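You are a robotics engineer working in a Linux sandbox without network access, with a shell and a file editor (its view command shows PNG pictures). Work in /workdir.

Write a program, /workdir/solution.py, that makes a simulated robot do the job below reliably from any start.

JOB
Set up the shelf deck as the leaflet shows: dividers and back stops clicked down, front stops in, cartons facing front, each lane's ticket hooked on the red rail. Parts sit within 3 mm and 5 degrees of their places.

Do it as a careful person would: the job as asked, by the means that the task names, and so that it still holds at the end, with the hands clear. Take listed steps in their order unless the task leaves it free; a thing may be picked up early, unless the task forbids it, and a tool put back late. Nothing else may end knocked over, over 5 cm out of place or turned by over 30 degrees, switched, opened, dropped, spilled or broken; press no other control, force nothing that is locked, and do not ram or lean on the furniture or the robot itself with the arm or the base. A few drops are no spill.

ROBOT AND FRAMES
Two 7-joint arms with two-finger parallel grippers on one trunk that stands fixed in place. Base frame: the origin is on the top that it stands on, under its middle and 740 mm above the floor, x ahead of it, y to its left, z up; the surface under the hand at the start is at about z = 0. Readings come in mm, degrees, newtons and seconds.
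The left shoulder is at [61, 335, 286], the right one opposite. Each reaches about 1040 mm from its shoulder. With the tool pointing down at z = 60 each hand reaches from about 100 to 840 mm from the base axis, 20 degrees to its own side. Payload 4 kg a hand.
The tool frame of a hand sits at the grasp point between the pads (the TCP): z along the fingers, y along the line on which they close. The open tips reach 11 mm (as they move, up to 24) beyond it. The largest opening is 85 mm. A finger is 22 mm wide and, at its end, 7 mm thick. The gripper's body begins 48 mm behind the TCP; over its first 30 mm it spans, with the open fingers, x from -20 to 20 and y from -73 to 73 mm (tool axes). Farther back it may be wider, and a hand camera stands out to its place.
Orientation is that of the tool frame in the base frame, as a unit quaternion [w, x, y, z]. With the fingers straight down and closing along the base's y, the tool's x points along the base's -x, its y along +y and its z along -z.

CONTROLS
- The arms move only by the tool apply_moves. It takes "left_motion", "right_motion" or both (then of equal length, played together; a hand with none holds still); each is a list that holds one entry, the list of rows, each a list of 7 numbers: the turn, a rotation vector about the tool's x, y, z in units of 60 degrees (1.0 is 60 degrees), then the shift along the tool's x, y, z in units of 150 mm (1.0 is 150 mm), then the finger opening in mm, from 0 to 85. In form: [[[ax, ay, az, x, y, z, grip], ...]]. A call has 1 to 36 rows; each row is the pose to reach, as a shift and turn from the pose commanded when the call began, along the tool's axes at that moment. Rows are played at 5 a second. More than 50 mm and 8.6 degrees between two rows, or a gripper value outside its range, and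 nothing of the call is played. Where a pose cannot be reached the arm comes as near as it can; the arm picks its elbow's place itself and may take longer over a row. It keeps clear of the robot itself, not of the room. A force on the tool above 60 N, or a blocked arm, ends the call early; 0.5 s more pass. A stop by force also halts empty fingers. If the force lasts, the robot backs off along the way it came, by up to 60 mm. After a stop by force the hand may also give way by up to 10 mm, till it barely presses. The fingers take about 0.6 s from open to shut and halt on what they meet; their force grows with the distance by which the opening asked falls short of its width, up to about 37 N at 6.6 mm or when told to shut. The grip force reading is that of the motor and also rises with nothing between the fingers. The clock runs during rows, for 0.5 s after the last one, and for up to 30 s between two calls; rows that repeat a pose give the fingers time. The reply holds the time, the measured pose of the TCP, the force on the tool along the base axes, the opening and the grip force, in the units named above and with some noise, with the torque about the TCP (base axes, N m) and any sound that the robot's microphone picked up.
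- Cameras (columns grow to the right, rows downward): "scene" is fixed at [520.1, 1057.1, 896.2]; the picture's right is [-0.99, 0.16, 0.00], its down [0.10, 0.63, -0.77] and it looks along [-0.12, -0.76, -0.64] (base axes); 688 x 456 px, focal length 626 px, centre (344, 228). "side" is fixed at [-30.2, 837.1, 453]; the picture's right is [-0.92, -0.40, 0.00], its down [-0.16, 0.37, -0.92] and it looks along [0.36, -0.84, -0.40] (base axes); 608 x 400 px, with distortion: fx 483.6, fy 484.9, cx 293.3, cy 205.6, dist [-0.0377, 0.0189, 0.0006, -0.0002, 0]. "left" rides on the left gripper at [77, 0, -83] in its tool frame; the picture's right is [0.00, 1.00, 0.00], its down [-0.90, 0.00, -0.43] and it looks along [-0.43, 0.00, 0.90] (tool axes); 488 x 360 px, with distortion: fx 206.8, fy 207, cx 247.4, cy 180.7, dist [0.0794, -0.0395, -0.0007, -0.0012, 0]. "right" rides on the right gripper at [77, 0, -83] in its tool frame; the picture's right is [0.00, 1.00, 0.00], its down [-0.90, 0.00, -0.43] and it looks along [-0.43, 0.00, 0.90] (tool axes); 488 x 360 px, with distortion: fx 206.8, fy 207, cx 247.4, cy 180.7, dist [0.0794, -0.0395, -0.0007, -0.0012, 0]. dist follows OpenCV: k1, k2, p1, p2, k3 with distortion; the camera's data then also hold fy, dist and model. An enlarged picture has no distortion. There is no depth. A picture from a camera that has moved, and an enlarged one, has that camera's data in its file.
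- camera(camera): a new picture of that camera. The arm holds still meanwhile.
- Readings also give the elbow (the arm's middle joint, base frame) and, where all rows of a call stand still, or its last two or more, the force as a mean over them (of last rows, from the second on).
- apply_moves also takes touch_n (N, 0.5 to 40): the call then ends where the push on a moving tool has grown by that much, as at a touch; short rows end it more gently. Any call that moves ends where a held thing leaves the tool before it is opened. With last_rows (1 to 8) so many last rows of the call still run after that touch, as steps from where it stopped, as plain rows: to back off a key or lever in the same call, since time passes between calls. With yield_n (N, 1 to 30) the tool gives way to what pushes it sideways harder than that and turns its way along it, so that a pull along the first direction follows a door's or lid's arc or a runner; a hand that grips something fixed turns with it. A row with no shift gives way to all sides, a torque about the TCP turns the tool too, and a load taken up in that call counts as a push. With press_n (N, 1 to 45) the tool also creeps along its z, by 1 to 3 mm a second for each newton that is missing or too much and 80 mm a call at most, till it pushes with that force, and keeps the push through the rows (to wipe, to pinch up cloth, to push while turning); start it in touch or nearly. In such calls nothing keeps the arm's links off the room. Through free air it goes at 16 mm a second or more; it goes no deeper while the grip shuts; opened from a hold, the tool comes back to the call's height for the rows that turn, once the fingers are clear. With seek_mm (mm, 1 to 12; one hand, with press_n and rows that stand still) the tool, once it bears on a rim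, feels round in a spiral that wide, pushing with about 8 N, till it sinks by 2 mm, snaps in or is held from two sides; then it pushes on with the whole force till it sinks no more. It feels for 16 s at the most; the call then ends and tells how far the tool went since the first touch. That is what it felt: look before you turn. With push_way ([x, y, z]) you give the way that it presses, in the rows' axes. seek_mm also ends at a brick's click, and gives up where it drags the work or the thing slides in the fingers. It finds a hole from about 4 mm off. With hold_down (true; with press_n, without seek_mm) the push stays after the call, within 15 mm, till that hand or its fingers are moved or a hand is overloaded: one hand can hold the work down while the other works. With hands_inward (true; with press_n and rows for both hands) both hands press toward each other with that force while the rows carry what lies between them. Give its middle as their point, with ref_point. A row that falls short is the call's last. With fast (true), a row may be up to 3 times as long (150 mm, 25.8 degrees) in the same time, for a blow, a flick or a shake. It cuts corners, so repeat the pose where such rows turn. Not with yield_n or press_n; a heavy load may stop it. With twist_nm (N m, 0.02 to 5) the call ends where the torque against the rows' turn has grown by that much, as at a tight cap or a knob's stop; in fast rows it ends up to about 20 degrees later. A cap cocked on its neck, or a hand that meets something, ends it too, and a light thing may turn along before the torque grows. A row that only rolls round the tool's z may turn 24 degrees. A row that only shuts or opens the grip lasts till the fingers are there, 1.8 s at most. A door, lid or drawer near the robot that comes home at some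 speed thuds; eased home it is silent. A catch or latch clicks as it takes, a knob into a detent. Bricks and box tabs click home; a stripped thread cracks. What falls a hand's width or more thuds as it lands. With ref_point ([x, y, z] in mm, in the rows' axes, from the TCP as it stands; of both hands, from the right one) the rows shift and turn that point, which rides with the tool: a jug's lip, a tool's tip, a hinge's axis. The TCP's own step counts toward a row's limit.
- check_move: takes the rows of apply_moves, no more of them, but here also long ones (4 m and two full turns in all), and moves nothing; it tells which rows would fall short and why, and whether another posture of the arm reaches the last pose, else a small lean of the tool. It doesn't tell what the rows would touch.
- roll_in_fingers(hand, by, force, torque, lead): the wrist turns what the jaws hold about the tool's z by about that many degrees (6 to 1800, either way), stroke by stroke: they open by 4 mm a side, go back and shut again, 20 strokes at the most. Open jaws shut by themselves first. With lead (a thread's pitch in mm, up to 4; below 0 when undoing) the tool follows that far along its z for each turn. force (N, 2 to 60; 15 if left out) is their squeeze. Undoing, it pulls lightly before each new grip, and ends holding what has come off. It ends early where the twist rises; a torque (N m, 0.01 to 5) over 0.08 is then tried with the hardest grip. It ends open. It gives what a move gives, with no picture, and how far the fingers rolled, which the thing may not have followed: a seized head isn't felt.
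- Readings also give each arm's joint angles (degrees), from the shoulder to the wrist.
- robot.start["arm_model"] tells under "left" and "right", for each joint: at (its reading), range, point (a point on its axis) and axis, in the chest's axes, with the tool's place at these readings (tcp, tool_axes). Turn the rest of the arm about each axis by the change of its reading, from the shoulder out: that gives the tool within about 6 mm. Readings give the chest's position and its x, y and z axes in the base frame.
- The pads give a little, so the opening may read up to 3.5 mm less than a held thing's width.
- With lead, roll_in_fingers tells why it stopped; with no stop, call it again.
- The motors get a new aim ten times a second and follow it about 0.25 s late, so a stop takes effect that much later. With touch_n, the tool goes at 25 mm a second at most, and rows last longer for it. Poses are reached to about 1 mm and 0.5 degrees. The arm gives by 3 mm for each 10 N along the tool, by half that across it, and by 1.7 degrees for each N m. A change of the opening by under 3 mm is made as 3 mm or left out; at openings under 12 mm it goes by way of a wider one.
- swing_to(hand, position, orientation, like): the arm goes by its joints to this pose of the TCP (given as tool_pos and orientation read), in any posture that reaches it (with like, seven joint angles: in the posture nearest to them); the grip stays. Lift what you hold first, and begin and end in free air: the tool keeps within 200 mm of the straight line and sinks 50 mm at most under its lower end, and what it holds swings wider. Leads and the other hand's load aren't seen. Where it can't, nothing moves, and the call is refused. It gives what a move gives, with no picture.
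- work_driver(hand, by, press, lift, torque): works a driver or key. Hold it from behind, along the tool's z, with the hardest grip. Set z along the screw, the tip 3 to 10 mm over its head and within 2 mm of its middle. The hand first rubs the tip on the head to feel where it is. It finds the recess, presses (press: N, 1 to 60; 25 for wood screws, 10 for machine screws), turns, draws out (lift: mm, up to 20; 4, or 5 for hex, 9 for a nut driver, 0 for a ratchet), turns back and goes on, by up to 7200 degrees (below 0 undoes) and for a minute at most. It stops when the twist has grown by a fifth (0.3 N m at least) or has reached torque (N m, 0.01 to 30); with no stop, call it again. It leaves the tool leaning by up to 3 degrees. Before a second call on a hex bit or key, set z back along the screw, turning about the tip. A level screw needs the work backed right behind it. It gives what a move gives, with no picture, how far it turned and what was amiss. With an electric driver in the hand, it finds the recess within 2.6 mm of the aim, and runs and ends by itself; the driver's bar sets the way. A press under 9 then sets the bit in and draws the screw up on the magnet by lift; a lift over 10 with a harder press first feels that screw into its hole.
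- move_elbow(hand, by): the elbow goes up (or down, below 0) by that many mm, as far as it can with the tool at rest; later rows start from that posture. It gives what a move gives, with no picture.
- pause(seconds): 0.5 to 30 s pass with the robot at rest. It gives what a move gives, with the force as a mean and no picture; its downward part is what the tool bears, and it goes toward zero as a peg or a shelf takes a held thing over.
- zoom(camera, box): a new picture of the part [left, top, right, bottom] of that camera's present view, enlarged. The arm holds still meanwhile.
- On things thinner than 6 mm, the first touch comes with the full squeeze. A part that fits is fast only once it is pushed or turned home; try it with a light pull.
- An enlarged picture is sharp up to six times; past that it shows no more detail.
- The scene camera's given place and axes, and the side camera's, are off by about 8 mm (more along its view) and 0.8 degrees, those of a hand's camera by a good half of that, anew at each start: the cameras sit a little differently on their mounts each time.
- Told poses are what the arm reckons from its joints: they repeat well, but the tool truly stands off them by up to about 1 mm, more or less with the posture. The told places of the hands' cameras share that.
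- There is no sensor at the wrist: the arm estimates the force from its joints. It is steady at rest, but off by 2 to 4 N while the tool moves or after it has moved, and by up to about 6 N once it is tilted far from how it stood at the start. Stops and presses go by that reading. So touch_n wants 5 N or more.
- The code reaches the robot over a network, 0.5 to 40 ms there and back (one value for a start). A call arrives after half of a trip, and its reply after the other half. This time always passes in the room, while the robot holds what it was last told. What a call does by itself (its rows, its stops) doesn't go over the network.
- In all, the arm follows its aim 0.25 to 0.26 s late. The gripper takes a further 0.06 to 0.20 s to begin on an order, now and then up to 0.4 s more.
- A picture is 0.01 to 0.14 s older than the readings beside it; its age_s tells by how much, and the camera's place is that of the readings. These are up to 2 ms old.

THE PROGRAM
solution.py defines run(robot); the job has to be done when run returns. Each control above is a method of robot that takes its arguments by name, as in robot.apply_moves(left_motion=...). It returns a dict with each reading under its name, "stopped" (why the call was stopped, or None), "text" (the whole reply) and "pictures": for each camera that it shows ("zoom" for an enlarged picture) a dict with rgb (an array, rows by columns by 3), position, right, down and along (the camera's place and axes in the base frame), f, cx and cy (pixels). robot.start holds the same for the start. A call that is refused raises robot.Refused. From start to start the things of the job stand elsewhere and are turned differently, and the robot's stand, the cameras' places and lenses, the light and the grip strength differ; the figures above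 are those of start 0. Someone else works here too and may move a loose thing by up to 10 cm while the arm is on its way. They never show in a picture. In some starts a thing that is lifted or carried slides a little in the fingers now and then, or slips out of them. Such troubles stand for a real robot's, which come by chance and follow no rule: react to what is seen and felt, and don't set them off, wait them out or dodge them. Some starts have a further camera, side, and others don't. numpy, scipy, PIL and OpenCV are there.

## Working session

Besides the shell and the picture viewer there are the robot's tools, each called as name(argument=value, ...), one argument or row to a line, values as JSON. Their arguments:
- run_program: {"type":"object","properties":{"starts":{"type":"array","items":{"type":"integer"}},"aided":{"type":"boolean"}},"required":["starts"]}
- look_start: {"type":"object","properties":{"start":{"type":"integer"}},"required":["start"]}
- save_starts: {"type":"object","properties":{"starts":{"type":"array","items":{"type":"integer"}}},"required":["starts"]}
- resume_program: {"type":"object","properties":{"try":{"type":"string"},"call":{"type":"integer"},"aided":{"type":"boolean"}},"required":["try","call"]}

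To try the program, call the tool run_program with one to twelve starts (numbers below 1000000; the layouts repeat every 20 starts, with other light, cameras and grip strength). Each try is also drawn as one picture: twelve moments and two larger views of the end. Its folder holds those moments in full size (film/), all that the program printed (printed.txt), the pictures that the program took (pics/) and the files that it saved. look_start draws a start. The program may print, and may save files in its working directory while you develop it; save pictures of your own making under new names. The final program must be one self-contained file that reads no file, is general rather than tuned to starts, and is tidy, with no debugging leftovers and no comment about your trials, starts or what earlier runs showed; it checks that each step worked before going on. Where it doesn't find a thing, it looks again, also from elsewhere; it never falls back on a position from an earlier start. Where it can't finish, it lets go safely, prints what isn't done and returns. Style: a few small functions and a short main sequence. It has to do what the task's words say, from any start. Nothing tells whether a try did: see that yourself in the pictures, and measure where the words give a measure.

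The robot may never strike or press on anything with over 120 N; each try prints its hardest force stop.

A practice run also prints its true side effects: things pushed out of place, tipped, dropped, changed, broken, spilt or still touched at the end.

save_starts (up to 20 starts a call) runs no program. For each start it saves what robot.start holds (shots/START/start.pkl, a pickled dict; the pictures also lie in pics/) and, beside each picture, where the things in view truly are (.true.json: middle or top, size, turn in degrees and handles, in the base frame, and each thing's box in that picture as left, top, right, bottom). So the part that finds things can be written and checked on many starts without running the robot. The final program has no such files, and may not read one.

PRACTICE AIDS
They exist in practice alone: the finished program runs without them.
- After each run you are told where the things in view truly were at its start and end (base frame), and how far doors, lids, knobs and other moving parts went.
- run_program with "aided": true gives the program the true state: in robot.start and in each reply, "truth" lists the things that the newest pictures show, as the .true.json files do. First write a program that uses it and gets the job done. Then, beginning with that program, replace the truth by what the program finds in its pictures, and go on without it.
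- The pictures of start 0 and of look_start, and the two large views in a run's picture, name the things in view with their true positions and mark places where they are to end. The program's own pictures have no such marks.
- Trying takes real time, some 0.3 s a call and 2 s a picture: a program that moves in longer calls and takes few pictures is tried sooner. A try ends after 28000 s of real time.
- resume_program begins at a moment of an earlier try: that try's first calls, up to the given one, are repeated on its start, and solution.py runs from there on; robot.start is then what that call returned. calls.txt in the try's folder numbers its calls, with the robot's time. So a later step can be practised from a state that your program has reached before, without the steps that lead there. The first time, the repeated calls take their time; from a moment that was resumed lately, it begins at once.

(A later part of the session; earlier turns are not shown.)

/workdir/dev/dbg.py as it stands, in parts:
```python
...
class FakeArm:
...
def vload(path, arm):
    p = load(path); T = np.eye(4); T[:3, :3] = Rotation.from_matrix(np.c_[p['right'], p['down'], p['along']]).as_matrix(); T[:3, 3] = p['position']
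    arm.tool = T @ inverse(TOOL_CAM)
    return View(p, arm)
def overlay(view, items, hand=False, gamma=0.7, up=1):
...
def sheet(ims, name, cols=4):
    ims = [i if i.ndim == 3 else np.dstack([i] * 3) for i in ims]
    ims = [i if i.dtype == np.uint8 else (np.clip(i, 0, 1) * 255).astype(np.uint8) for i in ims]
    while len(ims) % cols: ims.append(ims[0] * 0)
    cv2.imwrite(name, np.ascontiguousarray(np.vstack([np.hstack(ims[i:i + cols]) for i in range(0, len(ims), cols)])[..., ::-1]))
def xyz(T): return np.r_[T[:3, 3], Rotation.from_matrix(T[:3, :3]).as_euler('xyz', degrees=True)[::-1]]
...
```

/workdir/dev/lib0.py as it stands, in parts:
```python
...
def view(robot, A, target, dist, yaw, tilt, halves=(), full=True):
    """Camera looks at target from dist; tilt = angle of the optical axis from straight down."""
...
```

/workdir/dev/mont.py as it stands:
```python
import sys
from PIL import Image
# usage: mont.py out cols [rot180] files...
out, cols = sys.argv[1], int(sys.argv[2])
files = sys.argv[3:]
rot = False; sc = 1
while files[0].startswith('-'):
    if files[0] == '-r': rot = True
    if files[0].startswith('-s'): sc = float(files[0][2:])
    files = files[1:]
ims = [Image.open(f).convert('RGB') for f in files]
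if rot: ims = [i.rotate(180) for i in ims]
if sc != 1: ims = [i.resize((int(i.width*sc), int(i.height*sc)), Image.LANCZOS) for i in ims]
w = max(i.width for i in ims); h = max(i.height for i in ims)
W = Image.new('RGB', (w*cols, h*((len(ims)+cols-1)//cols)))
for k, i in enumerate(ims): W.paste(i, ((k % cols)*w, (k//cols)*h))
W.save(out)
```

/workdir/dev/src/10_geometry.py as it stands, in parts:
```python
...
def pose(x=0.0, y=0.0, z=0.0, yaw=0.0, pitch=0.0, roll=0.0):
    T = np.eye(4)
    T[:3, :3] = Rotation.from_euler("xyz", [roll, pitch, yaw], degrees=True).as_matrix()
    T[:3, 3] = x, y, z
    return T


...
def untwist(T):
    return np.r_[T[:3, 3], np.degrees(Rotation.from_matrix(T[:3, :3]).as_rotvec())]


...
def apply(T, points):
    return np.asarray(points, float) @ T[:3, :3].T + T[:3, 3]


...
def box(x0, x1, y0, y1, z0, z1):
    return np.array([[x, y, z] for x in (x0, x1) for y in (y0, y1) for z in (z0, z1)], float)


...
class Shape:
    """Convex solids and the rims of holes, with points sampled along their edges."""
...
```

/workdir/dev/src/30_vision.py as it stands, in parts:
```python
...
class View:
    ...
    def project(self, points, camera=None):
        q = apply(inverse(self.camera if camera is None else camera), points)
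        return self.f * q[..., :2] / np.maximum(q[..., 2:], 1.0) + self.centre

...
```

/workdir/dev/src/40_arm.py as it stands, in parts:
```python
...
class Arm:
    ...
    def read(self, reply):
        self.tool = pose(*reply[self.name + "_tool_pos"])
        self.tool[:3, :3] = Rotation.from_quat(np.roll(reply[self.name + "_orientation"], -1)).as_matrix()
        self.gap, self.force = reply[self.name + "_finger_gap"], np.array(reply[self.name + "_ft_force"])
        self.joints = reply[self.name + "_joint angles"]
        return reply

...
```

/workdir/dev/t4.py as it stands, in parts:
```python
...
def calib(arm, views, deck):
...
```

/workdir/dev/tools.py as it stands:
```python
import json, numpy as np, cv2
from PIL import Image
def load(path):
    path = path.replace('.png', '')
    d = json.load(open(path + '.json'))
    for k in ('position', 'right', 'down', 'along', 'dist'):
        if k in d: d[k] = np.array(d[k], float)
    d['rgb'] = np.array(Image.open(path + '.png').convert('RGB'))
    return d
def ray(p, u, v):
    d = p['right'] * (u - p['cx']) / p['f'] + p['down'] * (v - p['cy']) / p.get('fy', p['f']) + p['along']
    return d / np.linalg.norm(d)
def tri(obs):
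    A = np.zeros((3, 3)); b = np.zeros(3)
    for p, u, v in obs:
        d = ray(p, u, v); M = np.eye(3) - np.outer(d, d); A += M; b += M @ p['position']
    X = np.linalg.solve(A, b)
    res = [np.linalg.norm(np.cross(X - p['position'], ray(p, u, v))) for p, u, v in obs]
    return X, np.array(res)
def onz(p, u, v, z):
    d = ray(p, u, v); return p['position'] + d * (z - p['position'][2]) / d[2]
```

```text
start 6: the program ran to its end; ended at 58 s after 45 calls; force stops 0; side effects: none; picture: runs/010_start6/film.png
truly, at the start (base frame, mm): front stop middle [332.0, -26.0, 28.0], turned -91.0 degrees; serum carton middle [404.0, -199.0, 50.0], turned -125.0 degrees; serum carton middle [483.0, -116.0, 50.0], turned -87.0 degrees; price ticket middle [148.0, -75.0, 39.0], turned -61.0 degrees; front stop middle [330.0, -104.0, 28.0], turned -91.0 degrees; serum carton middle [483.0, 101.0, 50.0], turned -87.0 degrees; serum carton middle [561.0, -208.0, 50.0], turned -93.0 degrees; price ticket middle [186.0, -143.0, 39.0], turned -61.0 degrees; front stop middle [329.0, -182.0, 28.0], turned -91.0 degrees; serum carton middle [398.0, -12.0, 50.0], turned -114.0 degrees; serum carton middle [488.0, -25.0, 50.0], turned -104.0 degrees; price ticket middle [111.0, -6.0, 39.0], turned -61.0 degrees; lane divider middle [295.0, 325.0, 29.0], turned -89.0 degrees; lane divider middle [339.0, 363.0, 29.0], turned -90.0 degrees; lane divider middle [322.0, 432.0, 29.0], turned -91.0 degrees; lane divider middle [289.0, 512.0, 29.0], turned -113.0 degrees
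truly, at the end (base frame, mm): front stop middle [332.0, -26.0, 28.0], turned -91.0 degrees; serum carton middle [404.0, -199.0, 50.0], turned -125.0 degrees; serum carton middle [483.0, -116.0, 50.0], turned -87.0 degrees; price ticket middle [148.0, -75.0, 39.0], turned -61.0 degrees; front stop middle [330.0, -104.0, 28.0], turned -91.0 degrees; serum carton middle [483.0, 101.0, 50.0], turned -87.0 degrees; serum carton middle [561.0, -208.0, 50.0], turned -93.0 degrees; price ticket middle [186.0, -143.0, 39.0], turned -61.0 degrees; front stop middle [329.0, -182.0, 28.0], turned -91.0 degrees; serum carton middle [398.0, -12.0, 50.0], turned -114.0 degrees; serum carton middle [488.0, -25.0, 50.0], turned -104.0 degrees; price ticket middle [111.0, -6.0, 39.0], turned -61.0 degrees; lane divider middle [295.0, 325.0, 29.0], turned -89.0 degrees; lane divider middle [339.0, 363.0, 29.0], turned -90.0 degrees; lane divider middle [322.0, 432.0, 29.0], turned -91.0 degrees; lane divider middle [289.0, 512.0, 29.0], turned -113.0 degrees
4.6  68.2   4.7] [137.8, -2.7, 135.2, 109.9, 2.3, 67.9, -4.1] None 2.3
left [335.8 174.6 220. ] off [1.2 0.3] post [395.5  56.4 120. ] [155.4, -10.8, 121.9, 117.6, 10.9, 57.0, -129.3] None 2.1
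left [362.5 504.8 280. ] off [1.9 0.6] post [461.   68.8  39.8] [97.1, -12.1, 120.7, 105.0, 11.1, 69.4, -50.8] None 1.7
left [382.9 465.  280. ] off [0.7 0.5] post [ 461.1   68.8 -102.8] [95.5, -39.0, 80.9, 104.8, 38.4, 84.3, 57.3] None 3.6
left [330. 420. 320.] off [0.9 0.3] post [ 444.2   75.9 -109.2] [86.9, -36.2, 63.7, 108.5, 32.3, 89.5, 61.5] None 0.7
right [ 458.7 -124.2  300. ] off [1.  0.5] post [553.5  76.8 112.6] [20.9, 20.0, -9.4, 83.6, 3.7, 76.3, 110.2] None 1.2
right [357.   44.8 280. ] off [0.8 0.4] post [568.6  75.6 118.4] [39.4, 26.0, -18.8, 79.3, 8.1, 76.2, 112.1] None 1.3
right [335.8 174.6 220. ] off [0.7 0.3] post [627.4  76.   28.8] [61.7, 39.9, 0.9, 64.7, -0.3, 75.3, 29.5] None 1.8
right [507.9 -43.8 300. ] off [0.7 0.1] post [623.   83.6  57.4] [34.0, 31.6, 3.0, 64.8, -1.5, 83.9, 59.3] None 1.6
right [288.1 -65.9 300. ] off [0.9 0.2] post [477.7  72.6 -29.4] [56.2, 6.4, 8.2, 101.0, -1.1, 72.6, -27.3] None 1.6
right [377.  45. 280.] off [1.3 0.4] post [579.3  76.6 -49.8] [58.2, 26.5, 13.5, 77.5, -5.9, 76.9, -43.9] None 1.1
right [416.  145.3 220. ] off [0.6 0.4] post [ 644.3   78.5 -143.1] [66.8, 44.6, 31.1, 59.8, -21.8, 80.9, -129.1] None 2.0
right [ 429.1 -164.5  300. ] off [1.1 0.3] post [518.1  74.4 -94.3] [50.4, 14.7, 34.2, 92.9, -8.4, 74.8, -84.4] None 2.1
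clock: 47.6
left_tool_pos: [329.4, 419.7, 319.9]
left_orientation: [0.002, -0.707, 0.708, 0.001]
left_ft_force: [1.3, -2.2, 0.1]
left_torque: [0.43, 0.13, 0.12]
left_finger_gap: 85.3
left_gripper_force: 0.0
left_joint angles: [86.9, -36.2, 63.8, 108.5, 32.2, 89.5, 61.5]
left_elbow: [56.1, 574.0, 628.9]
right_tool_pos: [428.1, -164.4, 299.7]
right_orientation: [0.0, 0.822, -0.57, 0.001]
right_ft_force: [1.2, 0.7, 1.0]
right_torque: [-0.01, 0.14, -0.06]
right_finger_gap: 85.3
right_gripper_force: 0.0
right_joint angles: [50.4, 14.8, 34.2, 92.9, -8.4, 74.8, -84.5]
right_elbow: [136.0, -249.1, 692.2]
right hand out of reach, approached as far as the arm can: row 1
chest position: [0.1, 0.0, 285.9]
chest axes: [[1.0, 0.0, 0.0], [0.0, 1.0, 0.0], [0.0, 0.0, 1.0]]
right [ 400. -330.  320.] off [0.9 0.4] post [482.   76.1  89.2] [19.6, 4.3, 22.1, 99.8, -1.9, 76.2, 92.6] None 3.8
left [344.9 150.6 334.2] off [1.5 0.2] post [367.4  60.  -93.2] [110.0, -14.0, 37.7, 122.7, 48.5, 68.3, 83.6] None 2.7

start 7: the program ran to its end; ended at 58 s after 45 calls; force stops 0; side effects: none; picture: runs/010_start7/film.png
truly, at the start (base frame, mm): front stop middle [273.0, -34.0, 28.0], turned -100.0 degrees; serum carton middle [345.0, -116.0, 50.0], turned -101.0 degrees; serum carton middle [572.0, -105.0, 50.0], turned -100.0 degrees; price ticket middle [127.0, 12.0, 39.0], turned -86.0 degrees; front stop middle [259.0, -111.0, 28.0], turned -100.0 degrees; serum carton middle [376.0, 1.0, 50.0], turned -76.0 degrees; serum carton middle [453.0, -183.0, 50.0], turned -105.0 degrees; price ticket middle [133.0, -65.0, 39.0], turned -86.0 degrees; front stop middle [245.0, -188.0, 28.0], turned -100.0 degrees; serum carton middle [434.0, 10.0, 50.0], turned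 -90.0 degrees; serum carton middle [435.0, -74.0, 50.0], turned -90.0 degrees; price ticket middle [121.0, 90.0, 39.0], turned -86.0 degrees; lane divider middle [320.0, 356.0, 29.0], turned -91.0 degrees; lane divider middle [298.0, 399.0, 29.0], turned -90.0 degrees; lane divider middle [345.0, 459.0, 29.0], turned -93.0 degrees; lane divider middle [317.0, 527.0, 29.0], turned -72.0 degrees
truly, at the end (base frame, mm): front stop middle [273.0, -34.0, 28.0], turned -100.0 degrees; serum carton middle [345.0, -116.0, 50.0], turned -101.0 degrees; serum carton middle [572.0, -105.0, 50.0], turned -100.0 degrees; price ticket middle [127.0, 12.0, 39.0], turned -86.0 degrees; front stop middle [259.0, -111.0, 28.0], turned -100.0 degrees; serum carton middle [376.0, 1.0, 50.0], turned -76.0 degrees; serum carton middle [453.0, -183.0, 50.0], turned -105.0 degrees; price ticket middle [133.0, -65.0, 39.0], turned -86.0 degrees; front stop middle [245.0, -188.0, 28.0], turned -100.0 degrees; serum carton middle [434.0, 10.0, 50.0], turned -90.0 degrees; serum carton middle [435.0, -74.0, 50.0], turned -90.0 degrees; price ticket middle [121.0, 90.0, 39.0], turned -86.0 degrees; lane divider middle [320.0, 356.0, 29.0], turned -91.0 degrees; lane divider middle [298.0, 399.0, 29.0], turned -90.0 degrees; lane divider middle [345.0, 459.0, 29.0], turned -93.0 degrees; lane divider middle [317.0, 527.0, 29.0], turned -72.0 degrees
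  5.6] [-5.1, 3.0, -10.0, 108.8, 0.2, 68.1, -4.9] None 2.3
left [331.5 172.5 220. ] off [1.1 0.4] post [401.4  56.6 120.4] [16.8, 8.1, -14.8, 115.7, 2.7, 56.8, -122.8] None 2.1
left [362.8 502.3 280. ] off [1.4 0.2] post [462.6  68.9  41. ] [-19.3, 7.4, 12.3, 104.1, -1.7, 68.8, -37.7] None 2.0
left [382.7 462.3 280. ] off [0.8 0.2] post [ 463.4   68.9 -101.7] [-25.6, 7.8, -3.5, 103.4, 0.6, 68.8, 102.3] None 3.9
left [330. 420. 320.] off [0.7 0.2] post [ 447.4   75.9 -107.4] [-24.3, -2.7, -5.4, 106.8, -0.2, 75.9, 109.1] None 0.9
right [ 450.3 -128.   300. ] off [1.2 0.5] post [545.1  76.2 111.7] [32.9, 18.3, 8.0, 85.7, -2.7, 76.1, 115.4] None 1.3
right [351.   42.4 280. ] off [1.1 0.3] post [562.9  75.1 117.1] [50.3, 24.0, -2.2, 80.9, 0.9, 75.2, 117.1] None 1.2
right [331.5 172.5 220. ] off [0.3 0.2] post [622.8  75.3  27.6] [68.8, 39.7, 14.8, 65.8, -9.8, 75.8, 34.8] None 1.9
right [500.7 -48.2 300. ] off [1.2 0.3] post [614.6  82.6  56.6] [41.6, 30.5, 17.0, 67.3, -8.8, 83.5, 63.8] None 1.6
right [280.6 -67.3 300. ] off [2.4 0.6] post [472.6  72.5 -31.1] [71.6, 5.2, 23.8, 103.1, -1.8, 71.6, -27.4] None 1.5
right [371.   42.3 280. ] off [0.9 0.3] post [573.3  76.  -51. ] [68.1, 26.8, 28.9, 79.2, -12.9, 77.5, -39.0] None 1.1
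right [411.4 142.2 220. ] off [0.6 0.1] post [ 638.2   77.6 -144.1] [73.5, 46.7, 46.2, 61.8, -31.8, 83.1, -123.9] None 2.0
right [ 420.2 -167.9  300. ] off [1.6 0.3] post [509.8  74.  -95.2] [64.1, 15.9, 52.5, 95.1, -13.0, 75.2, -79.8] None 1.8
clock: 47.5
left_tool_pos: [329.7, 419.7, 320.0]
left_orientation: [0.0, -0.706, 0.708, 0.001]
left_ft_force: [-0.9, -0.9, -1.9]
left_torque: [0.03, -0.07, -0.14]
left_finger_gap: 85.3
left_gripper_force: 0.0
left_joint angles: [-24.3, -2.6, -5.4, 106.7, -0.2, 75.9, 109.1]
left_elbow: [40.1, 327.0, 706.0]
right_tool_pos: [419.6, -168.0, 299.3]
right_orientation: [-0.001, 0.818, -0.576, 0.002]
right_ft_force: [0.4, -0.6, -1.4]
right_torque: [0.01, 0.05, 0.01]
right_finger_gap: 85.3
right_gripper_force: 0.0
right_joint angles: [50.7, 13.4, 33.8, 94.5, -7.6, 74.2, -86.0]
right_elbow: [129.0, -256.0, 694.1]
right hand out of reach, approached as far as the arm can: row 1
chest position: [-0.0, -0.1, 285.7]
chest axes: [[1.0, 0.0, 0.0], [0.0, 1.0, 0.0], [0.0, 0.0, 1.0]]
right [ 400. -330.  320.] off [0.7 0.2] post [481.3  76.1  89.3] [20.2, 4.5, 22.3, 99.8, -1.6, 76.0, 92.5] None 3.6
left [341.  143.7 333.8] off [0.8 0.4] post [376.3  60.1 -92.6] [-11.6, -18.3, -54.9, 119.8, 16.8, 47.8, 120.6] None 2.3

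start 8: the program ran to its end; ended at 55 s after 45 calls; force stops 0; side effects: none; picture: runs/010_start8/film.png
truly, at the start (base frame, mm): front stop middle [298.0, -153.0, 28.0], turned -85.0 degrees; serum carton middle [385.0, -332.0, 50.0], turned -98.0 degrees; serum carton middle [576.0, -191.0, 50.0], turned -72.0 degrees; price ticket middle [226.0, -189.0, 39.0], turned -84.0 degrees; front stop middle [305.0, -231.0, 28.0], turned -85.0 degrees; serum carton middle [377.0, -98.0, 50.0], turned -90.0 degrees; serum carton middle [510.0, -333.0, 50.0], turned -121.0 degrees; price ticket middle [234.0, -266.0, 39.0], turned -84.0 degrees; front stop middle [313.0, -309.0, 28.0], turned -85.0 degrees; serum carton middle [432.0, -207.0, 50.0], turned -66.0 degrees; serum carton middle [482.0, -127.0, 50.0], turned -55.0 degrees; price ticket middle [217.0, -111.0, 39.0], turned -84.0 degrees; lane divider middle [202.0, 235.0, 29.0], turned -71.0 degrees; lane divider middle [347.0, 305.0, 29.0], turned -94.0 degrees; lane divider middle [291.0, 355.0, 29.0], turned -84.0 degrees; lane divider middle [303.0, 417.0, 29.0], turned -83.0 degrees
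truly, at the end (base frame, mm): front stop middle [298.0, -153.0, 28.0], turned -85.0 degrees; serum carton middle [385.0, -332.0, 50.0], turned -98.0 degrees; serum carton middle [576.0, -191.0, 50.0], turned -72.0 degrees; price ticket middle [226.0, -189.0, 39.0], turned -84.0 degrees; front stop middle [305.0, -231.0, 28.0], turned -85.0 degrees; serum carton middle [377.0, -98.0, 50.0], turned -90.0 degrees; serum carton middle [510.0, -333.0, 50.0], turned -121.0 degrees; price ticket middle [234.0, -266.0, 39.0], turned -84.0 degrees; front stop middle [313.0, -309.0, 28.0], turned -85.0 degrees; serum carton middle [432.0, -207.0, 50.0], turned -66.0 degrees; serum carton middle [482.0, -127.0, 50.0], turned -55.0 degrees; price ticket middle [217.0, -111.0, 39.0], turned -84.0 degrees; lane divider middle [202.0, 235.0, 29.0], turned -71.0 degrees; lane divider middle [347.0, 305.0, 29.0], turned -94.0 degrees; lane divider middle [291.0, 355.0, 29.0], turned -84.0 degrees; lane divider middle [303.0, 417.0, 29.0], turned -83.0 degrees
8.6  26.1] [29.1, 5.7, 5.2, 106.0, -0.7, 68.4, -23.9] None 2.1
left [325.3  58.9 220. ] off [1.6 0.5] post [453.7  59.1 136.7] [54.1, 15.1, 10.5, 106.0, -2.7, 59.0, -133.2] None 2.2
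left [353.  389.1 280. ] off [2.2 0.5] post [425.   68.2  60. ] [19.2, 0.6, 31.7, 111.7, -0.5, 68.0, -57.3] None 1.8
left [373.3 349.3 280. ] off [0.5 0.3] post [436.1  68.3 -82.2] [17.1, 2.3, 22.1, 109.6, -1.0, 67.9, 84.9] None 3.9
left [330. 420. 320.] off [0.6 0.3] post [ 444.9   76.  -107.5] [11.0, -4.2, 27.6, 107.8, 2.1, 75.8, 106.0] None 0.9
right [ 447.4 -240.2  300. ] off [0.4 0.2] post [516.5  74.3 126.9] [-34.1, 28.8, -72.7, 91.2, 27.8, 80.8, 99.2] None 1.1
right [346.2 -70.9 280. ] off [1.3 0.2] post [495.7  70.3 128.2] [-8.0, 30.3, -76.6, 96.1, 30.0, 77.9, 96.9] None 1.4
right [325.3  58.9 220. ] off [1.2 0.4] post [535.1  65.3  34.8] [28.0, 33.7, -45.2, 87.6, 24.9, 69.3, 13.4] None 1.6
right [ 496.9 -159.9  300. ] off [1.3 0.3] post [573.9  78.5  68.8] [-6.8, 29.0, -45.8, 78.3, 20.4, 80.9, 52.0] None 1.4
right [ 277.  -181.4  300. ] off [1.3 0.4] post [420.8  72.3 -14.3] [-10.2, -5.2, -40.2, 111.7, -3.2, 72.4, -8.6] None 1.7
right [366.2 -70.8 280. ] off [0.9 0.4] post [507.8  71.  -40. ] [7.3, 19.7, -44.6, 93.8, 14.4, 72.2, -54.0] None 1.2
right [405.5  29.5 220. ] off [0.4 0.5] post [ 560.1   67.8 -135.8] [33.9, 31.3, -19.3, 82.4, 10.2, 68.1, -144.0] None 1.7
right [ 417.7 -280.4  300. ] off [1.8 0.1] post [488.3  73.  -78. ] [-5.7, 8.8, -15.7, 98.5, 2.6, 73.0, -80.2] None 1.7
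clock: 44.6
left_tool_pos: [329.9, 419.8, 320.0]
left_orientation: [-0.002, 0.707, -0.707, -0.001]
left_ft_force: [-0.2, -0.1, -1.0]
left_torque: [0.03, -0.06, 0.07]
left_finger_gap: 85.0
left_gripper_force: 0.1
left_joint angles: [11.1, -4.1, 27.5, 107.7, 2.2, 75.8, 105.9]
left_elbow: [34.1, 341.0, 705.9]
right_tool_pos: [416.8, -280.4, 301.4]
right_orientation: [0.0, 0.821, -0.571, 0.001]
right_ft_force: [0.8, -0.7, 1.2]
right_torque: [0.15, 0.19, -0.09]
right_finger_gap: 85.0
right_gripper_force: 0.1
right_joint angles: [-5.7, 8.8, -15.7, 98.4, 2.6, 73.0, -80.2]
right_elbow: [121.8, -342.2, 701.9]
right hand out of reach, approached as far as the arm can: row 1
chest position: [0.0, 0.0, 285.8]
chest axes: [[1.0, 0.0, 0.0], [0.0, 1.0, 0.0], [0.0, 0.0, 1.0]]
right [ 400. -330.  320.] off [0.4 0.2] post [486.3  76.2  89.3] [-22.5, 6.0, -24.8, 98.4, 2.6, 76.3, 87.2] None 3.6
left [334.3  34.7 333.9] off [0.4 0.5] post [443.6  65.6 -84.1] [50.8, 5.7, -24.6, 107.3, 41.9, 66.7, 82.7] None 2.4

start 9: the program ran to its end; ended at 55 s after 45 calls; force stops 0; side effects: none; picture: runs/010_start9/film.png
truly, at the start (base frame, mm): front stop middle [308.0, -136.0, 28.0], turned -95.0 degrees; serum carton middle [426.0, -272.0, 50.0], turned -90.0 degrees; serum carton middle [544.0, -159.0, 50.0], turned -70.0 degrees; price ticket middle [194.0, -143.0, 39.0], turned -70.0 degrees; front stop middle [301.0, -214.0, 28.0], turned -95.0 degrees; serum carton middle [488.0, 15.0, 50.0], turned -92.0 degrees; serum carton middle [483.0, -316.0, 50.0], turned -102.0 degrees; price ticket middle [220.0, -216.0, 39.0], turned -70.0 degrees; front stop middle [294.0, -291.0, 28.0], turned -95.0 degrees; serum carton middle [464.0, -185.0, 50.0],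 turned 166.0 degrees; serum carton middle [416.0, -110.0, 50.0], turned -76.0 degrees; price ticket middle [167.0, -70.0, 39.0], turned -70.0 degrees; lane divider middle [295.0, 220.0, 29.0], turned -88.0 degrees; lane divider middle [328.0, 287.0, 29.0], turned -87.0 degrees; lane divider middle [230.0, 325.0, 29.0], turned -90.0 degrees; lane divider middle [312.0, 418.0, 29.0], turned -93.0 degrees
truly, at the end (base frame, mm): front stop middle [308.0, -136.0, 28.0], turned -95.0 degrees; serum carton middle [426.0, -272.0, 50.0], turned -90.0 degrees; serum carton middle [544.0, -159.0, 50.0], turned -70.0 degrees; price ticket middle [194.0, -143.0, 39.0], turned -70.0 degrees; front stop middle [301.0, -214.0, 28.0], turned -95.0 degrees; serum carton middle [488.0, 15.0, 50.0], turned -92.0 degrees; serum carton middle [483.0, -316.0, 50.0], turned -102.0 degrees; price ticket middle [220.0, -216.0, 39.0], turned -70.0 degrees; front stop middle [294.0, -291.0, 28.0], turned -95.0 degrees; serum carton middle [464.0, -185.0, 50.0], turned 166.0 degrees; serum carton middle [416.0, -110.0, 50.0], turned -76.0 degrees; price ticket middle [167.0, -70.0, 39.0], turned -70.0 degrees; lane divider middle [295.0, 220.0, 29.0], turned -88.0 degrees; lane divider middle [328.0, 287.0, 29.0], turned -87.0 degrees; lane divider middle [230.0, 325.0, 29.0], turned -90.0 degrees; lane divider middle [312.0, 418.0, 29.0], turned -93.0 degrees
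68.9  22.2] [24.7, 6.8, 4.1, 104.5, -0.8, 68.4, -20.3] None 2.2
left [341.9  73.  220. ] off [1.  0.4] post [455.9  59.2 132.8] [48.3, 15.5, 7.5, 105.7, -2.1, 59.3, -129.8] None 2.3
left [373.1 402.9 280. ] off [1.5 0.4] post [441.6  68.3  57.6] [11.6, 3.9, 27.3, 108.1, -2.2, 68.5, -53.3] None 1.7
left [392.9 362.8 280. ] off [0.5 0.2] post [451.7  68.6 -84.9] [6.3, 5.5, 13.4, 106.1, -1.2, 68.6, 87.8] None 4.0
left [330. 420. 320.] off [1.  0.6] post [ 445.4   75.9 -107.4] [0.3, -3.9, 18.1, 107.7, 1.0, 75.5, 107.5] None 0.9
right [ 460.8 -227.5  300. ] off [0.9 0.4] post [527.5  75.  124.8] [-12.5, 18.8, -37.0, 89.3, 11.8, 75.5, 114.0] None 1.1
right [361.4 -57.1 280. ] off [1.6 0.3] post [511.3  71.2 127.2] [8.3, 21.4, -47.0, 92.4, 16.0, 73.5, 111.7] None 1.1
right [341.9  73.  220. ] off [0.8 0.3] post [553.5  67.1  34.5] [39.5, 31.4, -24.7, 83.6, 13.4, 68.0, 23.7] None 1.6
right [ 511.1 -147.6  300. ] off [1.  0.2] post [587.1  79.7  67.3] [8.0, 26.8, -22.5, 75.0, 10.0, 80.1, 59.8] None 1.6
right [ 291.  -166.8  300. ] off [0.9 0.1] post [432.8  72.1 -16.2] [15.9, -1.8, -18.4, 109.7, -0.6, 72.0, -14.1] None 1.7
right [381.4 -57.2 280. ] off [0.3 0.1] post [523.3  72.  -41. ] [25.9, 18.3, -19.2, 90.8, 6.2, 71.9, -46.3] None 1.0
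right [421.8  42.7 220. ] off [0.3 0.3] post [ 578.    69.7 -136.4] [47.0, 32.5, 1.9, 78.3, -0.8, 69.4, -135.4] None 2.0
right [ 430.6 -267.3  300. ] off [1.6 0.3] post [497.9  73.4 -80.6] [12.9, 10.1, 4.4, 96.9, -0.9, 72.9, -78.3] None 1.8
clock: 45.0
left_tool_pos: [329.7, 420.3, 320.1]
left_orientation: [-0.002, 0.707, -0.707, 0.003]
left_ft_force: [-1.8, -0.1, -0.1]
left_torque: [0.01, -0.12, -0.02]
left_finger_gap: 85.2
left_gripper_force: 0.0
left_joint angles: [0.4, -3.8, 18.0, 107.6, 1.0, 75.6, 107.4]
left_elbow: [33.9, 336.1, 706.0]
right_tool_pos: [431.3, -267.5, 298.7]
right_orientation: [-0.002, 0.819, -0.574, 0.001]
right_ft_force: [-0.6, 0.6, -1.7]
right_torque: [-0.15, -0.13, -0.09]
right_finger_gap: 85.2
right_gripper_force: 0.0
right_joint angles: [13.0, 10.1, 4.3, 96.9, -0.8, 72.9, -78.5]
right_elbow: [134.0, -318.9, 699.9]
right hand out of reach, approached as far as the arm can: row 1
chest position: [-0.0, 0.1, 285.8]
chest axes: [[1.0, 0.0, 0.0], [0.0, 1.0, 0.0], [0.0, 0.0, 1.0]]
right [ 400. -330.  320.] off [0.9 0.2] post [484.6  76.1  89.1] [-5.8, 5.2, -6.3, 98.7, 0.6, 76.4, 89.2] None 3.6
left [350.6  44.3 333.3] off [1.6 0.4] post [440.1  63.3 -86.8] [41.0, 6.0, -31.5, 107.8, 43.0, 65.0, 84.7] None 2.5

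start 10: the program ran to its end; ended at 56 s after 45 calls; force stops 0; side effects: none; picture: runs/010_start10/film.png
truly, at the start (base frame, mm): front stop middle [316.0, -137.0, 28.0], turned -80.0 degrees; serum carton middle [405.0, -314.0, 50.0], turned -96.0 degrees; serum carton middle [495.0, -206.0, 50.0], turned -100.0 degrees; price ticket middle [187.0, -224.0, 39.0], turned -71.0 degrees; front stop middle [329.0, -214.0, 28.0], turned -80.0 degrees; serum carton middle [411.0, -121.0, 50.0], turned -106.0 degrees; serum carton middle [531.0, -302.0, 50.0], turned -93.0 degrees; price ticket middle [212.0, -298.0, 39.0], turned -71.0 degrees; front stop middle [342.0, -291.0, 28.0], turned -80.0 degrees; serum carton middle [417.0, -207.0, 50.0], turned -102.0 degrees; serum carton middle [489.0, -5.0, 50.0], turned -99.0 degrees; price ticket middle [162.0, -150.0, 39.0], turned -71.0 degrees; lane divider middle [223.0, 222.0, 29.0], turned -101.0 degrees; lane divider middle [244.0, 284.0, 29.0], turned -93.0 degrees; lane divider middle [333.0, 326.0, 29.0], turned -90.0 degrees; lane divider middle [317.0, 434.0, 29.0], turned -64.0 degrees
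truly, at the end (base frame, mm): front stop middle [316.0, -137.0, 28.0], turned -80.0 degrees; serum carton middle [405.0, -314.0, 50.0], turned -96.0 degrees; serum carton middle [495.0, -206.0, 50.0], turned -100.0 degrees; price ticket middle [187.0, -224.0, 39.0], turned -71.0 degrees; front stop middle [329.0, -214.0, 28.0], turned -80.0 degrees; serum carton middle [411.0, -121.0, 50.0], turned -106.0 degrees; serum carton middle [531.0, -302.0, 50.0], turned -93.0 degrees; price ticket middle [212.0, -298.0, 39.0], turned -71.0 degrees; front stop middle [342.0, -291.0, 28.0], turned -80.0 degrees; serum carton middle [417.0, -207.0, 50.0], turned -102.0 degrees; serum carton middle [489.0, -5.0, 50.0], turned -99.0 degrees; price ticket middle [162.0, -150.0, 39.0], turned -71.0 degrees; lane divider middle [223.0, 222.0, 29.0], turned -101.0 degrees; lane divider middle [244.0, 284.0, 29.0], turned -93.0 degrees; lane divider middle [333.0, 326.0, 29.0], turned -90.0 degrees; lane divider middle [317.0, 434.0, 29.0], turned -64.0 degrees
 [455.5  68.7  24.1] [19.5, 6.3, -3.4, 104.9, 0.4, 69.0, -23.4] None 2.1
left [331.7  69.2 220. ] off [0.2 0.3] post [452.1  59.  134.9] [43.7, 15.0, 0.0, 106.2, 0.2, 59.0, -134.1] None 2.0
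left [358.7 399.4 280. ] off [1.6 0.2] post [431.3  68.2  58.4] [8.0, 1.3, 22.2, 110.8, -0.7, 67.9, -56.0] None 1.8
left [379.  359.6 280. ] off [0.8 0.4] post [441.6  68.4 -83.8] [6.2, 3.5, 12.2, 108.4, -0.5, 68.2, 85.4] None 3.7
left [330. 420. 320.] off [0.3 0.3] post [ 445.7   76.  -107.4] [-0.1, -3.3, 17.8, 107.2, 0.8, 76.1, 107.5] None 0.8
right [ 454.4 -229.7  300. ] off [1.4 0.4] post [521.7  74.6 125.5] [-8.0, 17.1, -30.1, 90.3, 9.1, 75.3, 117.3] None 0.9
right [352.9 -60.6 280. ] off [0.4 0.2] post [504.1  70.8 127.4] [11.6, 18.7, -41.5, 94.4, 13.0, 72.0, 114.8] None 1.2
right [331.7  69.2 220. ] off [0.9 0.3] post [545.4  66.3  34.4] [42.0, 29.5, -21.5, 85.9, 11.5, 66.5, 25.1] None 1.7
right [ 503.7 -149.3  300. ] off [2.2 0.5] post [580.5  79.1  67.8] [9.9, 25.3, -18.6, 76.9, 7.6, 79.1, 62.4] None 1.7
right [ 283.9 -171.3  300. ] off [1.2 0.5] post [427.1  72.2 -15.7] [18.8, -2.9, -15.7, 110.8, -0.6, 72.0, -14.2] None 1.8
right [372.9 -60.5 280. ] off [1.1 0.3] post [516.1  71.5 -40.8] [27.6, 16.9, -17.3, 92.3, 5.1, 71.5, -45.1] None 1.0
right [412.   39.9 220. ] off [0.7 0.3] post [ 569.8   68.8 -136.3] [48.3, 31.4, 3.0, 80.3, -1.5, 68.6, -134.6] None 1.9
right [ 424.8 -270.   300. ] off [2.  0.4] post [492.7  73.2 -79.6] [16.1, 9.0, 8.6, 98.3, -1.7, 72.6, -76.7] None 1.6
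clock: 46.2
left_tool_pos: [330.5, 419.7, 320.1]
left_orientation: [0.002, 0.708, -0.707, 0.001]
left_ft_force: [2.6, -1.0, -0.3]
left_torque: [0.14, 0.37, -0.12]
left_finger_gap: 85.3
left_gripper_force: 0.1
left_joint angles: [0.0, -3.2, 17.7, 107.1, 0.9, 76.1, 107.4]
left_elbow: [37.7, 336.0, 706.1]
right_tool_pos: [424.1, -270.4, 298.4]
right_orientation: [-0.003, 0.821, -0.571, 0.0]
right_ft_force: [-0.7, 1.8, 0.0]
right_torque: [-0.17, -0.04, -0.14]
right_finger_gap: 85.3
right_gripper_force: 0.0
right_joint angles: [16.2, 9.1, 8.6, 98.2, -1.6, 72.6, -76.8]
right_elbow: [126.0, -317.1, 700.9]
right hand out of reach, approached as far as the arm can: row 1
chest position: [-0.0, -0.1, 285.7]
chest axes: [[1.0, 0.0, 0.0], [0.0, 1.0, 0.0], [0.0, 0.0, 1.0]]
right [ 400. -330.  320.] off [0.9 0.5] post [484.1  76.1  89.1] [-1.8, 5.1, -1.5, 98.7, -0.2, 76.5, 90.6] None 3.5
left [340.5  44.3 333.7] off [2.1 0.1] post [438.1  64.5 -85.4] [39.6, 5.9, -35.5, 108.5, 43.7, 66.5, 82.4] None 2.3
```

```bash
cd /workdir
python3 dev/mont.py view/a.png 4 -r $(for s in 0 2 4 5 6 7 8 9; do ls runs/010_start$s/pics/*_zoom.png | tail -1; done); python3 -c "
import pickle
for s in range(20):
    d=pickle.load(open(f'shots/{s}/start.pkl','rb'))
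    print(s,[round(v) for v in d['left_tool_pos']+d['left_joint angles']],[round(v) for v in d['right_tool_pos']+d['right_joint angles']])
"
```

```text
0 [435, 148, 320, 8, 17, -24, 86, 7, 79, 148] [479, -256, 301, -33, 33, -72, 86, 31, 84, 140]
1 [447, 402, 265, 21, 16, 41, 99, -11, 69, -157] [370, -70, 344, 37, 13, -4, 85, 1, 82, 139]
2 [438, 141, 343, 9, 17, -24, 81, 7, 83, 147] [428, -169, 262, -8, 21, -44, 96, 15, 69, 141]
3 [439, 138, 318, 9, 18, -25, 85, 8, 79, 146] [494, -228, 254, -24, 34, -61, 89, 30, 75, 140]
4 [442, 128, 275, 8, 21, -28, 89, 10, 72, 142] [424, -179, 348, -12, 16, -46, 85, 12, 84, 146]
5 [441, 129, 314, 9, 19, -27, 84, 9, 79, 144] [480, -255, 270, -32, 34, -70, 90, 32, 79, 139]
6 [416, 350, 351, 118, -42, 71, 93, 40, 100, 136] [369, -74, 339, 27, 13, -16, 86, 4, 81, 137]
7 [454, 299, 353, -29, 16, -45, 84, 12, 84, 164] [376, -16, 256, 43, 21, -2, 90, 1, 69, 135]
8 [446, 111, 282, 12, 22, -25, 86, 9, 74, 142] [467, -278, 292, -40, 38, -83, 90, 38, 86, 136]
9 [427, 171, 322, 3, 15, -27, 89, 7, 78, 150] [425, -177, 323, -12, 17, -46, 89, 13, 79, 144]
10 [438, 141, 299, -1, 21, -39, 88, 13, 76, 141] [433, -156, 266, -3, 21, -38, 94, 13, 70, 142]
11 [408, 212, 314, -36, 29, -84, 94, 29, 83, 130] [431, -159, 315, -7, 19, -44, 88, 13, 79, 142]
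12 [425, 174, 348, -1, 14, -31, 85, 7, 83, 149] [434, -153, 274, -4, 21, -40, 92, 14, 72, 141]
13 [424, 176, 348, 2, 13, -26, 85, 6, 83, 151] [431, -159, 329, -7, 19, -44, 86, 13, 81, 143]
14 [495, 375, 277, 31, 25, 55, 90, -21, 76, -153] [376, -15, 284, 43, 20, -3, 86, 1, 74, 134]
15 [452, 369, 263, 41, 22, 64, 100, -20, 71, -151] [375, -33, 305, 39, 18, -5, 86, 2, 77, 135]
16 [435, 150, 292, -5, 21, -43, 90, 15, 75, 140] [481, -253, 306, -32, 33, -73, 85, 32, 85, 140]
17 [494, 226, 290, -18, 28, -50, 84, 21, 78, 147] [504, -203, 280, -17, 32, -55, 82, 26, 79, 142]
18 [402, 224, 334, -40, 30, -89, 93, 30, 87, 130] [438, -139, 296, 0, 21, -38, 88, 13, 76, 141]
19 [429, 165, 259, 0, 19, -33, 96, 11, 68, 145] [425, -174, 330, -11, 17, -46, 87, 12, 81, 144]
```

View /workdir/view/a.png

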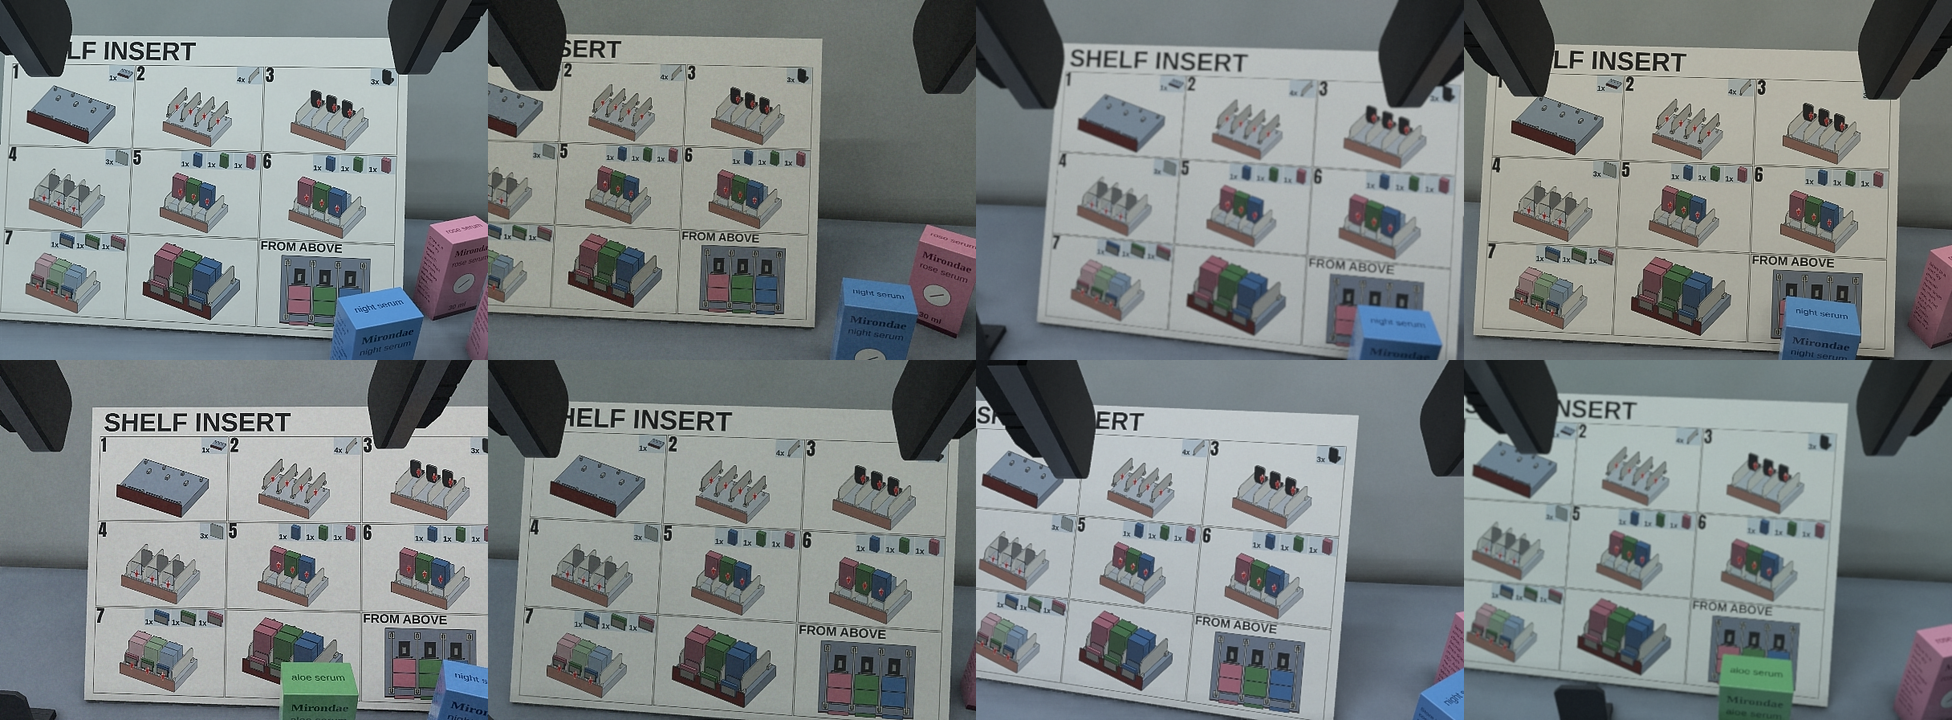

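```bash
cd /workdir; cat > dev/data.py <<'EOF'
"""Load a survey run, calibrated."""
import sys; sys.path.insert(0,'/workdir/dev')
from dbg import *
import t4, io, contextlib, re
def survey(s, run='010'):
    d=f'/workdir/runs/{run}_start{s}'
    fs=[f for f in sorted(glob.glob(d+'/pics/*.png')) if '/000_' not in f]
    arms={'left':FakeArm(),'right':FakeArm()}; whole={'left':[],'right':[]}; zooms={'left':[],'right':[]}
    for f in fs:
        n=f.split('_')[-1][:-4]
        if n!='zoom': cur=n; whole[n].append(vload(f,arms[n]))
        else: zooms[cur].append(vload(f,arms[cur]))
    cache=f'/workdir/view/cal_{run}_{s}.pkl'
    if not os.path.exists(cache):
        x=[float(v) for v in re.search(r'deck \[(.*?)\]',open(d+'/printed.txt').read()).group(1).split()]
        with contextlib.redirect_stdout(io.StringIO()):
            D=[t4.calib(arms[n],zooms[n][:4],pose(x[0],x[1])) for n in arms]
        pickle.dump((D,[a.mount for a in arms.values()]),open(cache,'wb'))
    D,M=pickle.load(open(cache,'rb'))
    for a,m in zip(arms.values(),M): a.mount=m
    return D,whole,zooms
STARTS=[0,2,4,5,6,7,8,9,10]
if __name__=='__main__':
    for s in STARTS:
        D,w,z=survey(s); print(s,xyz(D[0]),xyz(D[1]),untwist(w['left'][0].arm.mount),untwist(w['right'][0].arm.mount))
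EOF
python3 dev/data.py; cat > dev/t5.py <<'EOF'
from data import *
D,w,z=survey(4); v=z['left'][-1]
def ray(u,vv):
    u,vv=487-u,359-vv
    C=v.camera; return C[:3,3],C[:3,:3]@np.r_[(np.array([u,vv])-v.centre)/v.f,1]
px=np.array([[487-(1037-976),359-322],[487-(1450-976),359-357],[487-(1063-976),359-43]],float)
D,w,z=survey(0); v=z['left'][-1]
sheet([overlay(v,[],up=2)[::-1,::-1], overlay(w['left'][-1],[],up=2)[::-1,::-1]],'view/a.png',2)
EOF
cd dev; python3 -c "
import os; os.chdir('/workdir'); import sys; sys.path.insert(0,'dev'); exec(open('dev/t5.py').read())"
```

```text
0 [353.31  69.58  -0.01  -0.07   0.01   0.  ] [353.52  69.72  -0.03   0.02   0.01   0.02] [-4.46 -5.27  3.11  0.18  0.25  0.42] [-0.7   3.56 -9.59 -0.16 -0.34 -0.15]
2 [354.64  70.15   0.01   0.85  -0.08  -0.01] [353.01  70.74  -0.01  -0.05   0.05   0.08] [-5.04  2.82  9.27 -0.02  1.18 -0.8 ] [-0.93 -6.15 -3.49  0.57 -0.19  0.41]
4 [352.63  70.02  -0.02   0.05  -0.03   0.03] [352.97  70.07   0.01   0.17   0.01   0.06] [ 0.42  2.96  2.85 -0.1   0.07  0.19] [-0.8   2.29  6.84  0.1   0.28 -0.2 ]
5 [352.76  70.28  -0.01  -0.06  -0.01   0.05] [353.21  70.    -0.     0.08   0.01   0.06] [-0.45 -1.33 -1.71 -0.18 -0.22 -0.41] [-1.22  3.65  2.1  -0.02  0.21  0.16]
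6 [352.92 169.32   0.01   0.09   0.03  -0.09] [352.36 169.25   0.02  -0.04   0.04  -0.02] [-8.18 -5.33 -3.25 -0.44  0.3   0.63] [-3.83 -3.45  1.07  0.36  0.57  0.02]
7 [353.02 169.7    0.02  -0.06   0.01  -0.07] [352.66 169.59  -0.01   0.05   0.01  -0.03] [ 0.13  2.01  5.84  0.41 -0.36 -0.3 ] [-3.5   1.76 -4.05  0.46  0.36 -0.21]
8 [353.42  68.91   0.01  -0.02   0.    -0.08] [353.57  68.48  -0.03   0.09   0.04  -0.12] [10.52  5.07  6.49 -0.16 -0.17  0.41] [ 2.85  4.42 -9.43 -0.47  0.78 -0.24]
9 [354.21  70.78  -0.02   0.04  -0.05   0.04] [353.86  70.32  -0.01   0.02  -0.     0.04] [ 0.44 -0.52 -3.82  0.88 -0.26 -0.31] [-2.36  5.28 -3.81  0.04  0.21  0.1 ]
10 [353.74  70.27  -0.02  -0.09  -0.02  -0.01] [353.09  70.38  -0.01   0.06   0.     0.02] [ 0.91  2.6  -2.51 -0.16 -0.09  0.62] [-1.48 -1.68 -5.71  0.41 -0.05 -0.04]
```

View /workdir/view/a.png

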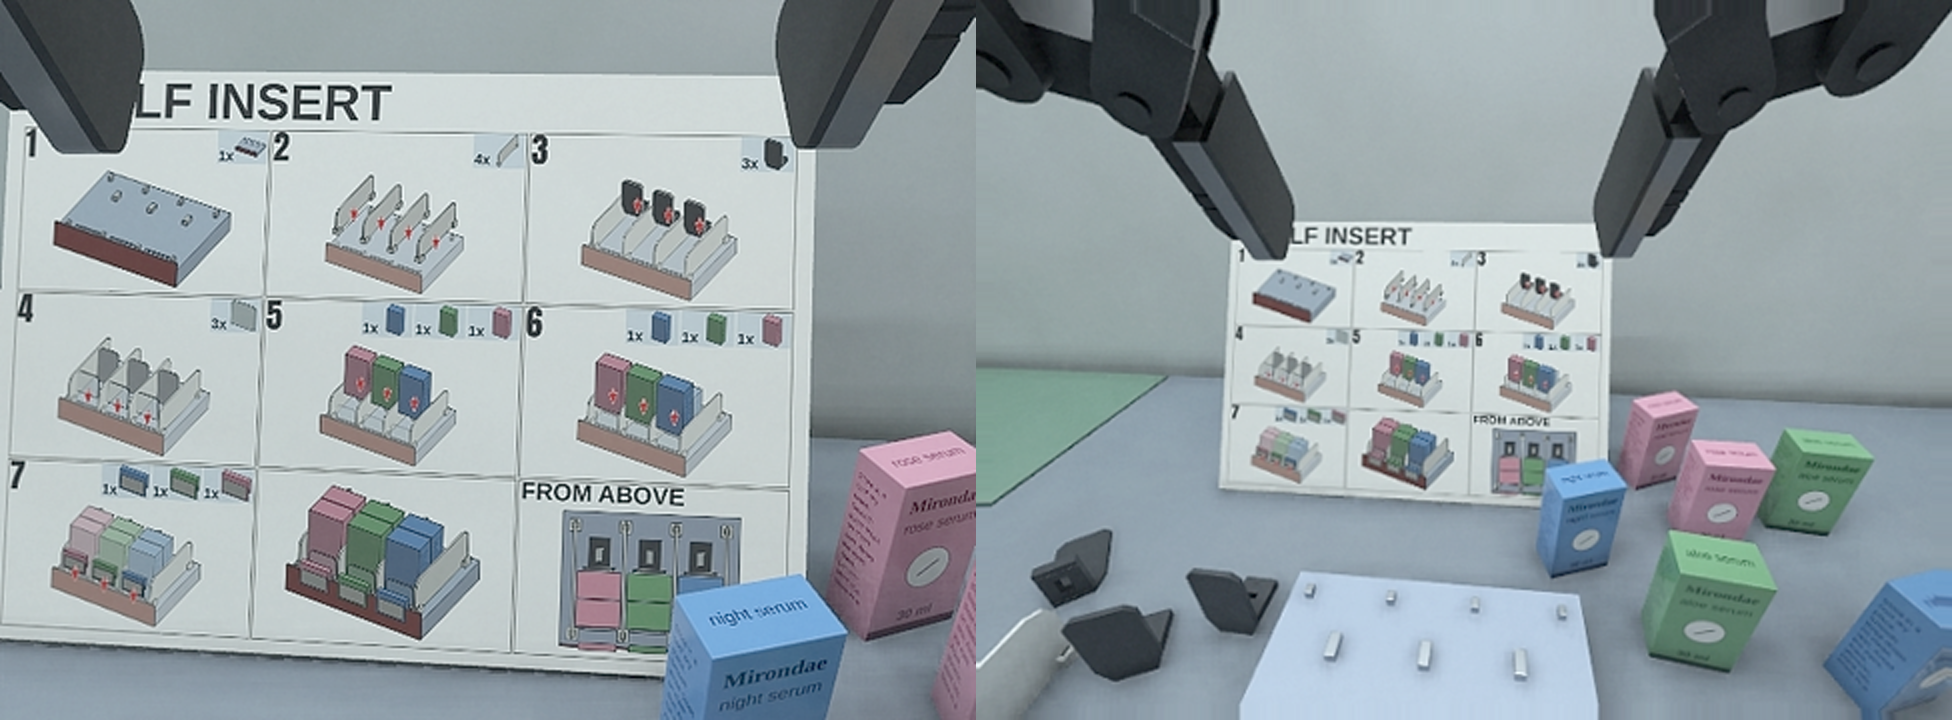

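```bash
cd /workdir; cat > dev/t5.py <<'EOF'
import sys; sys.path.insert(0,'dev')
from data import *
D,w,z=survey(0); v=w['left'][-1]; vz=z['left'][-1]
def px(u,vv): return np.array([487-(u+.5)/2+.5,359-(vv+.5)/2+.5])
obs=[(v,px(1219-976,489),(1,0)),(v,px(1613-976,223),(-1,1)),(vz,px(819,76),(-1,1))]
def corner(x,a,b): return apply(pose(x[0],x[1],1,x[2])@pose(pitch=x[3]),[0,a*x[4]/2,b*x[5]])
def line(view,p,A,B):
    a,b=view.project(A),view.project(B); d=(b-a)/np.linalg.norm(b-a); return d[0]*(p-a)[1]-d[1]*(p-a)[0]
def res(x):
    r=list(v.project(corner(x,1,0))-px(1219-976,489))
    for p in (px(150,69),px(770,76)): r.append(line(vz,p,corner(x,1,1),corner(x,-1,1)))
    for p in (px(816,160),px(809,560)): r.append(line(vz,p,corner(x,-1,0),corner(x,-1,1)))
    for p in (px(5,641),px(670,675)): r.append(line(vz,p,corner(x,-1,0),corner(x,1,0)))
    r.append(line(v,px(1231-976,240),corner(x,1,0),corner(x,1,1)))
    # second view: bottom edge and sides from the overview
    return r
x=least_squares(res,[560,100,0,30,400,300]).x; print(x,np.array(res(x)))
from scipy.optimize import minimize
def board(W,H,t): return Shape([apply(pose(pitch=t),box(0,2,-W/2,W/2,0,H))],step=8.)
T=pose(x[0],x[1],1,x[2]); V=w['left']+w['right']+[vz]
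sheet([overlay(u,[(board(x[4],x[5],x[3]),T)]) for u in (w['left'][0],w['left'][1],w['left'][3],w['left'][4],w['right'][0],w['right'][1],w['right'][2],vz)],'view/a.png')
EOF
python3 dev/t5.py
```

```text
[553.18 118.7    1.    30.26 426.76 305.24] [ 0.04 -0.07 -1.05  1.   -0.05  0.05 -0.24  0.19 -0.04]
```

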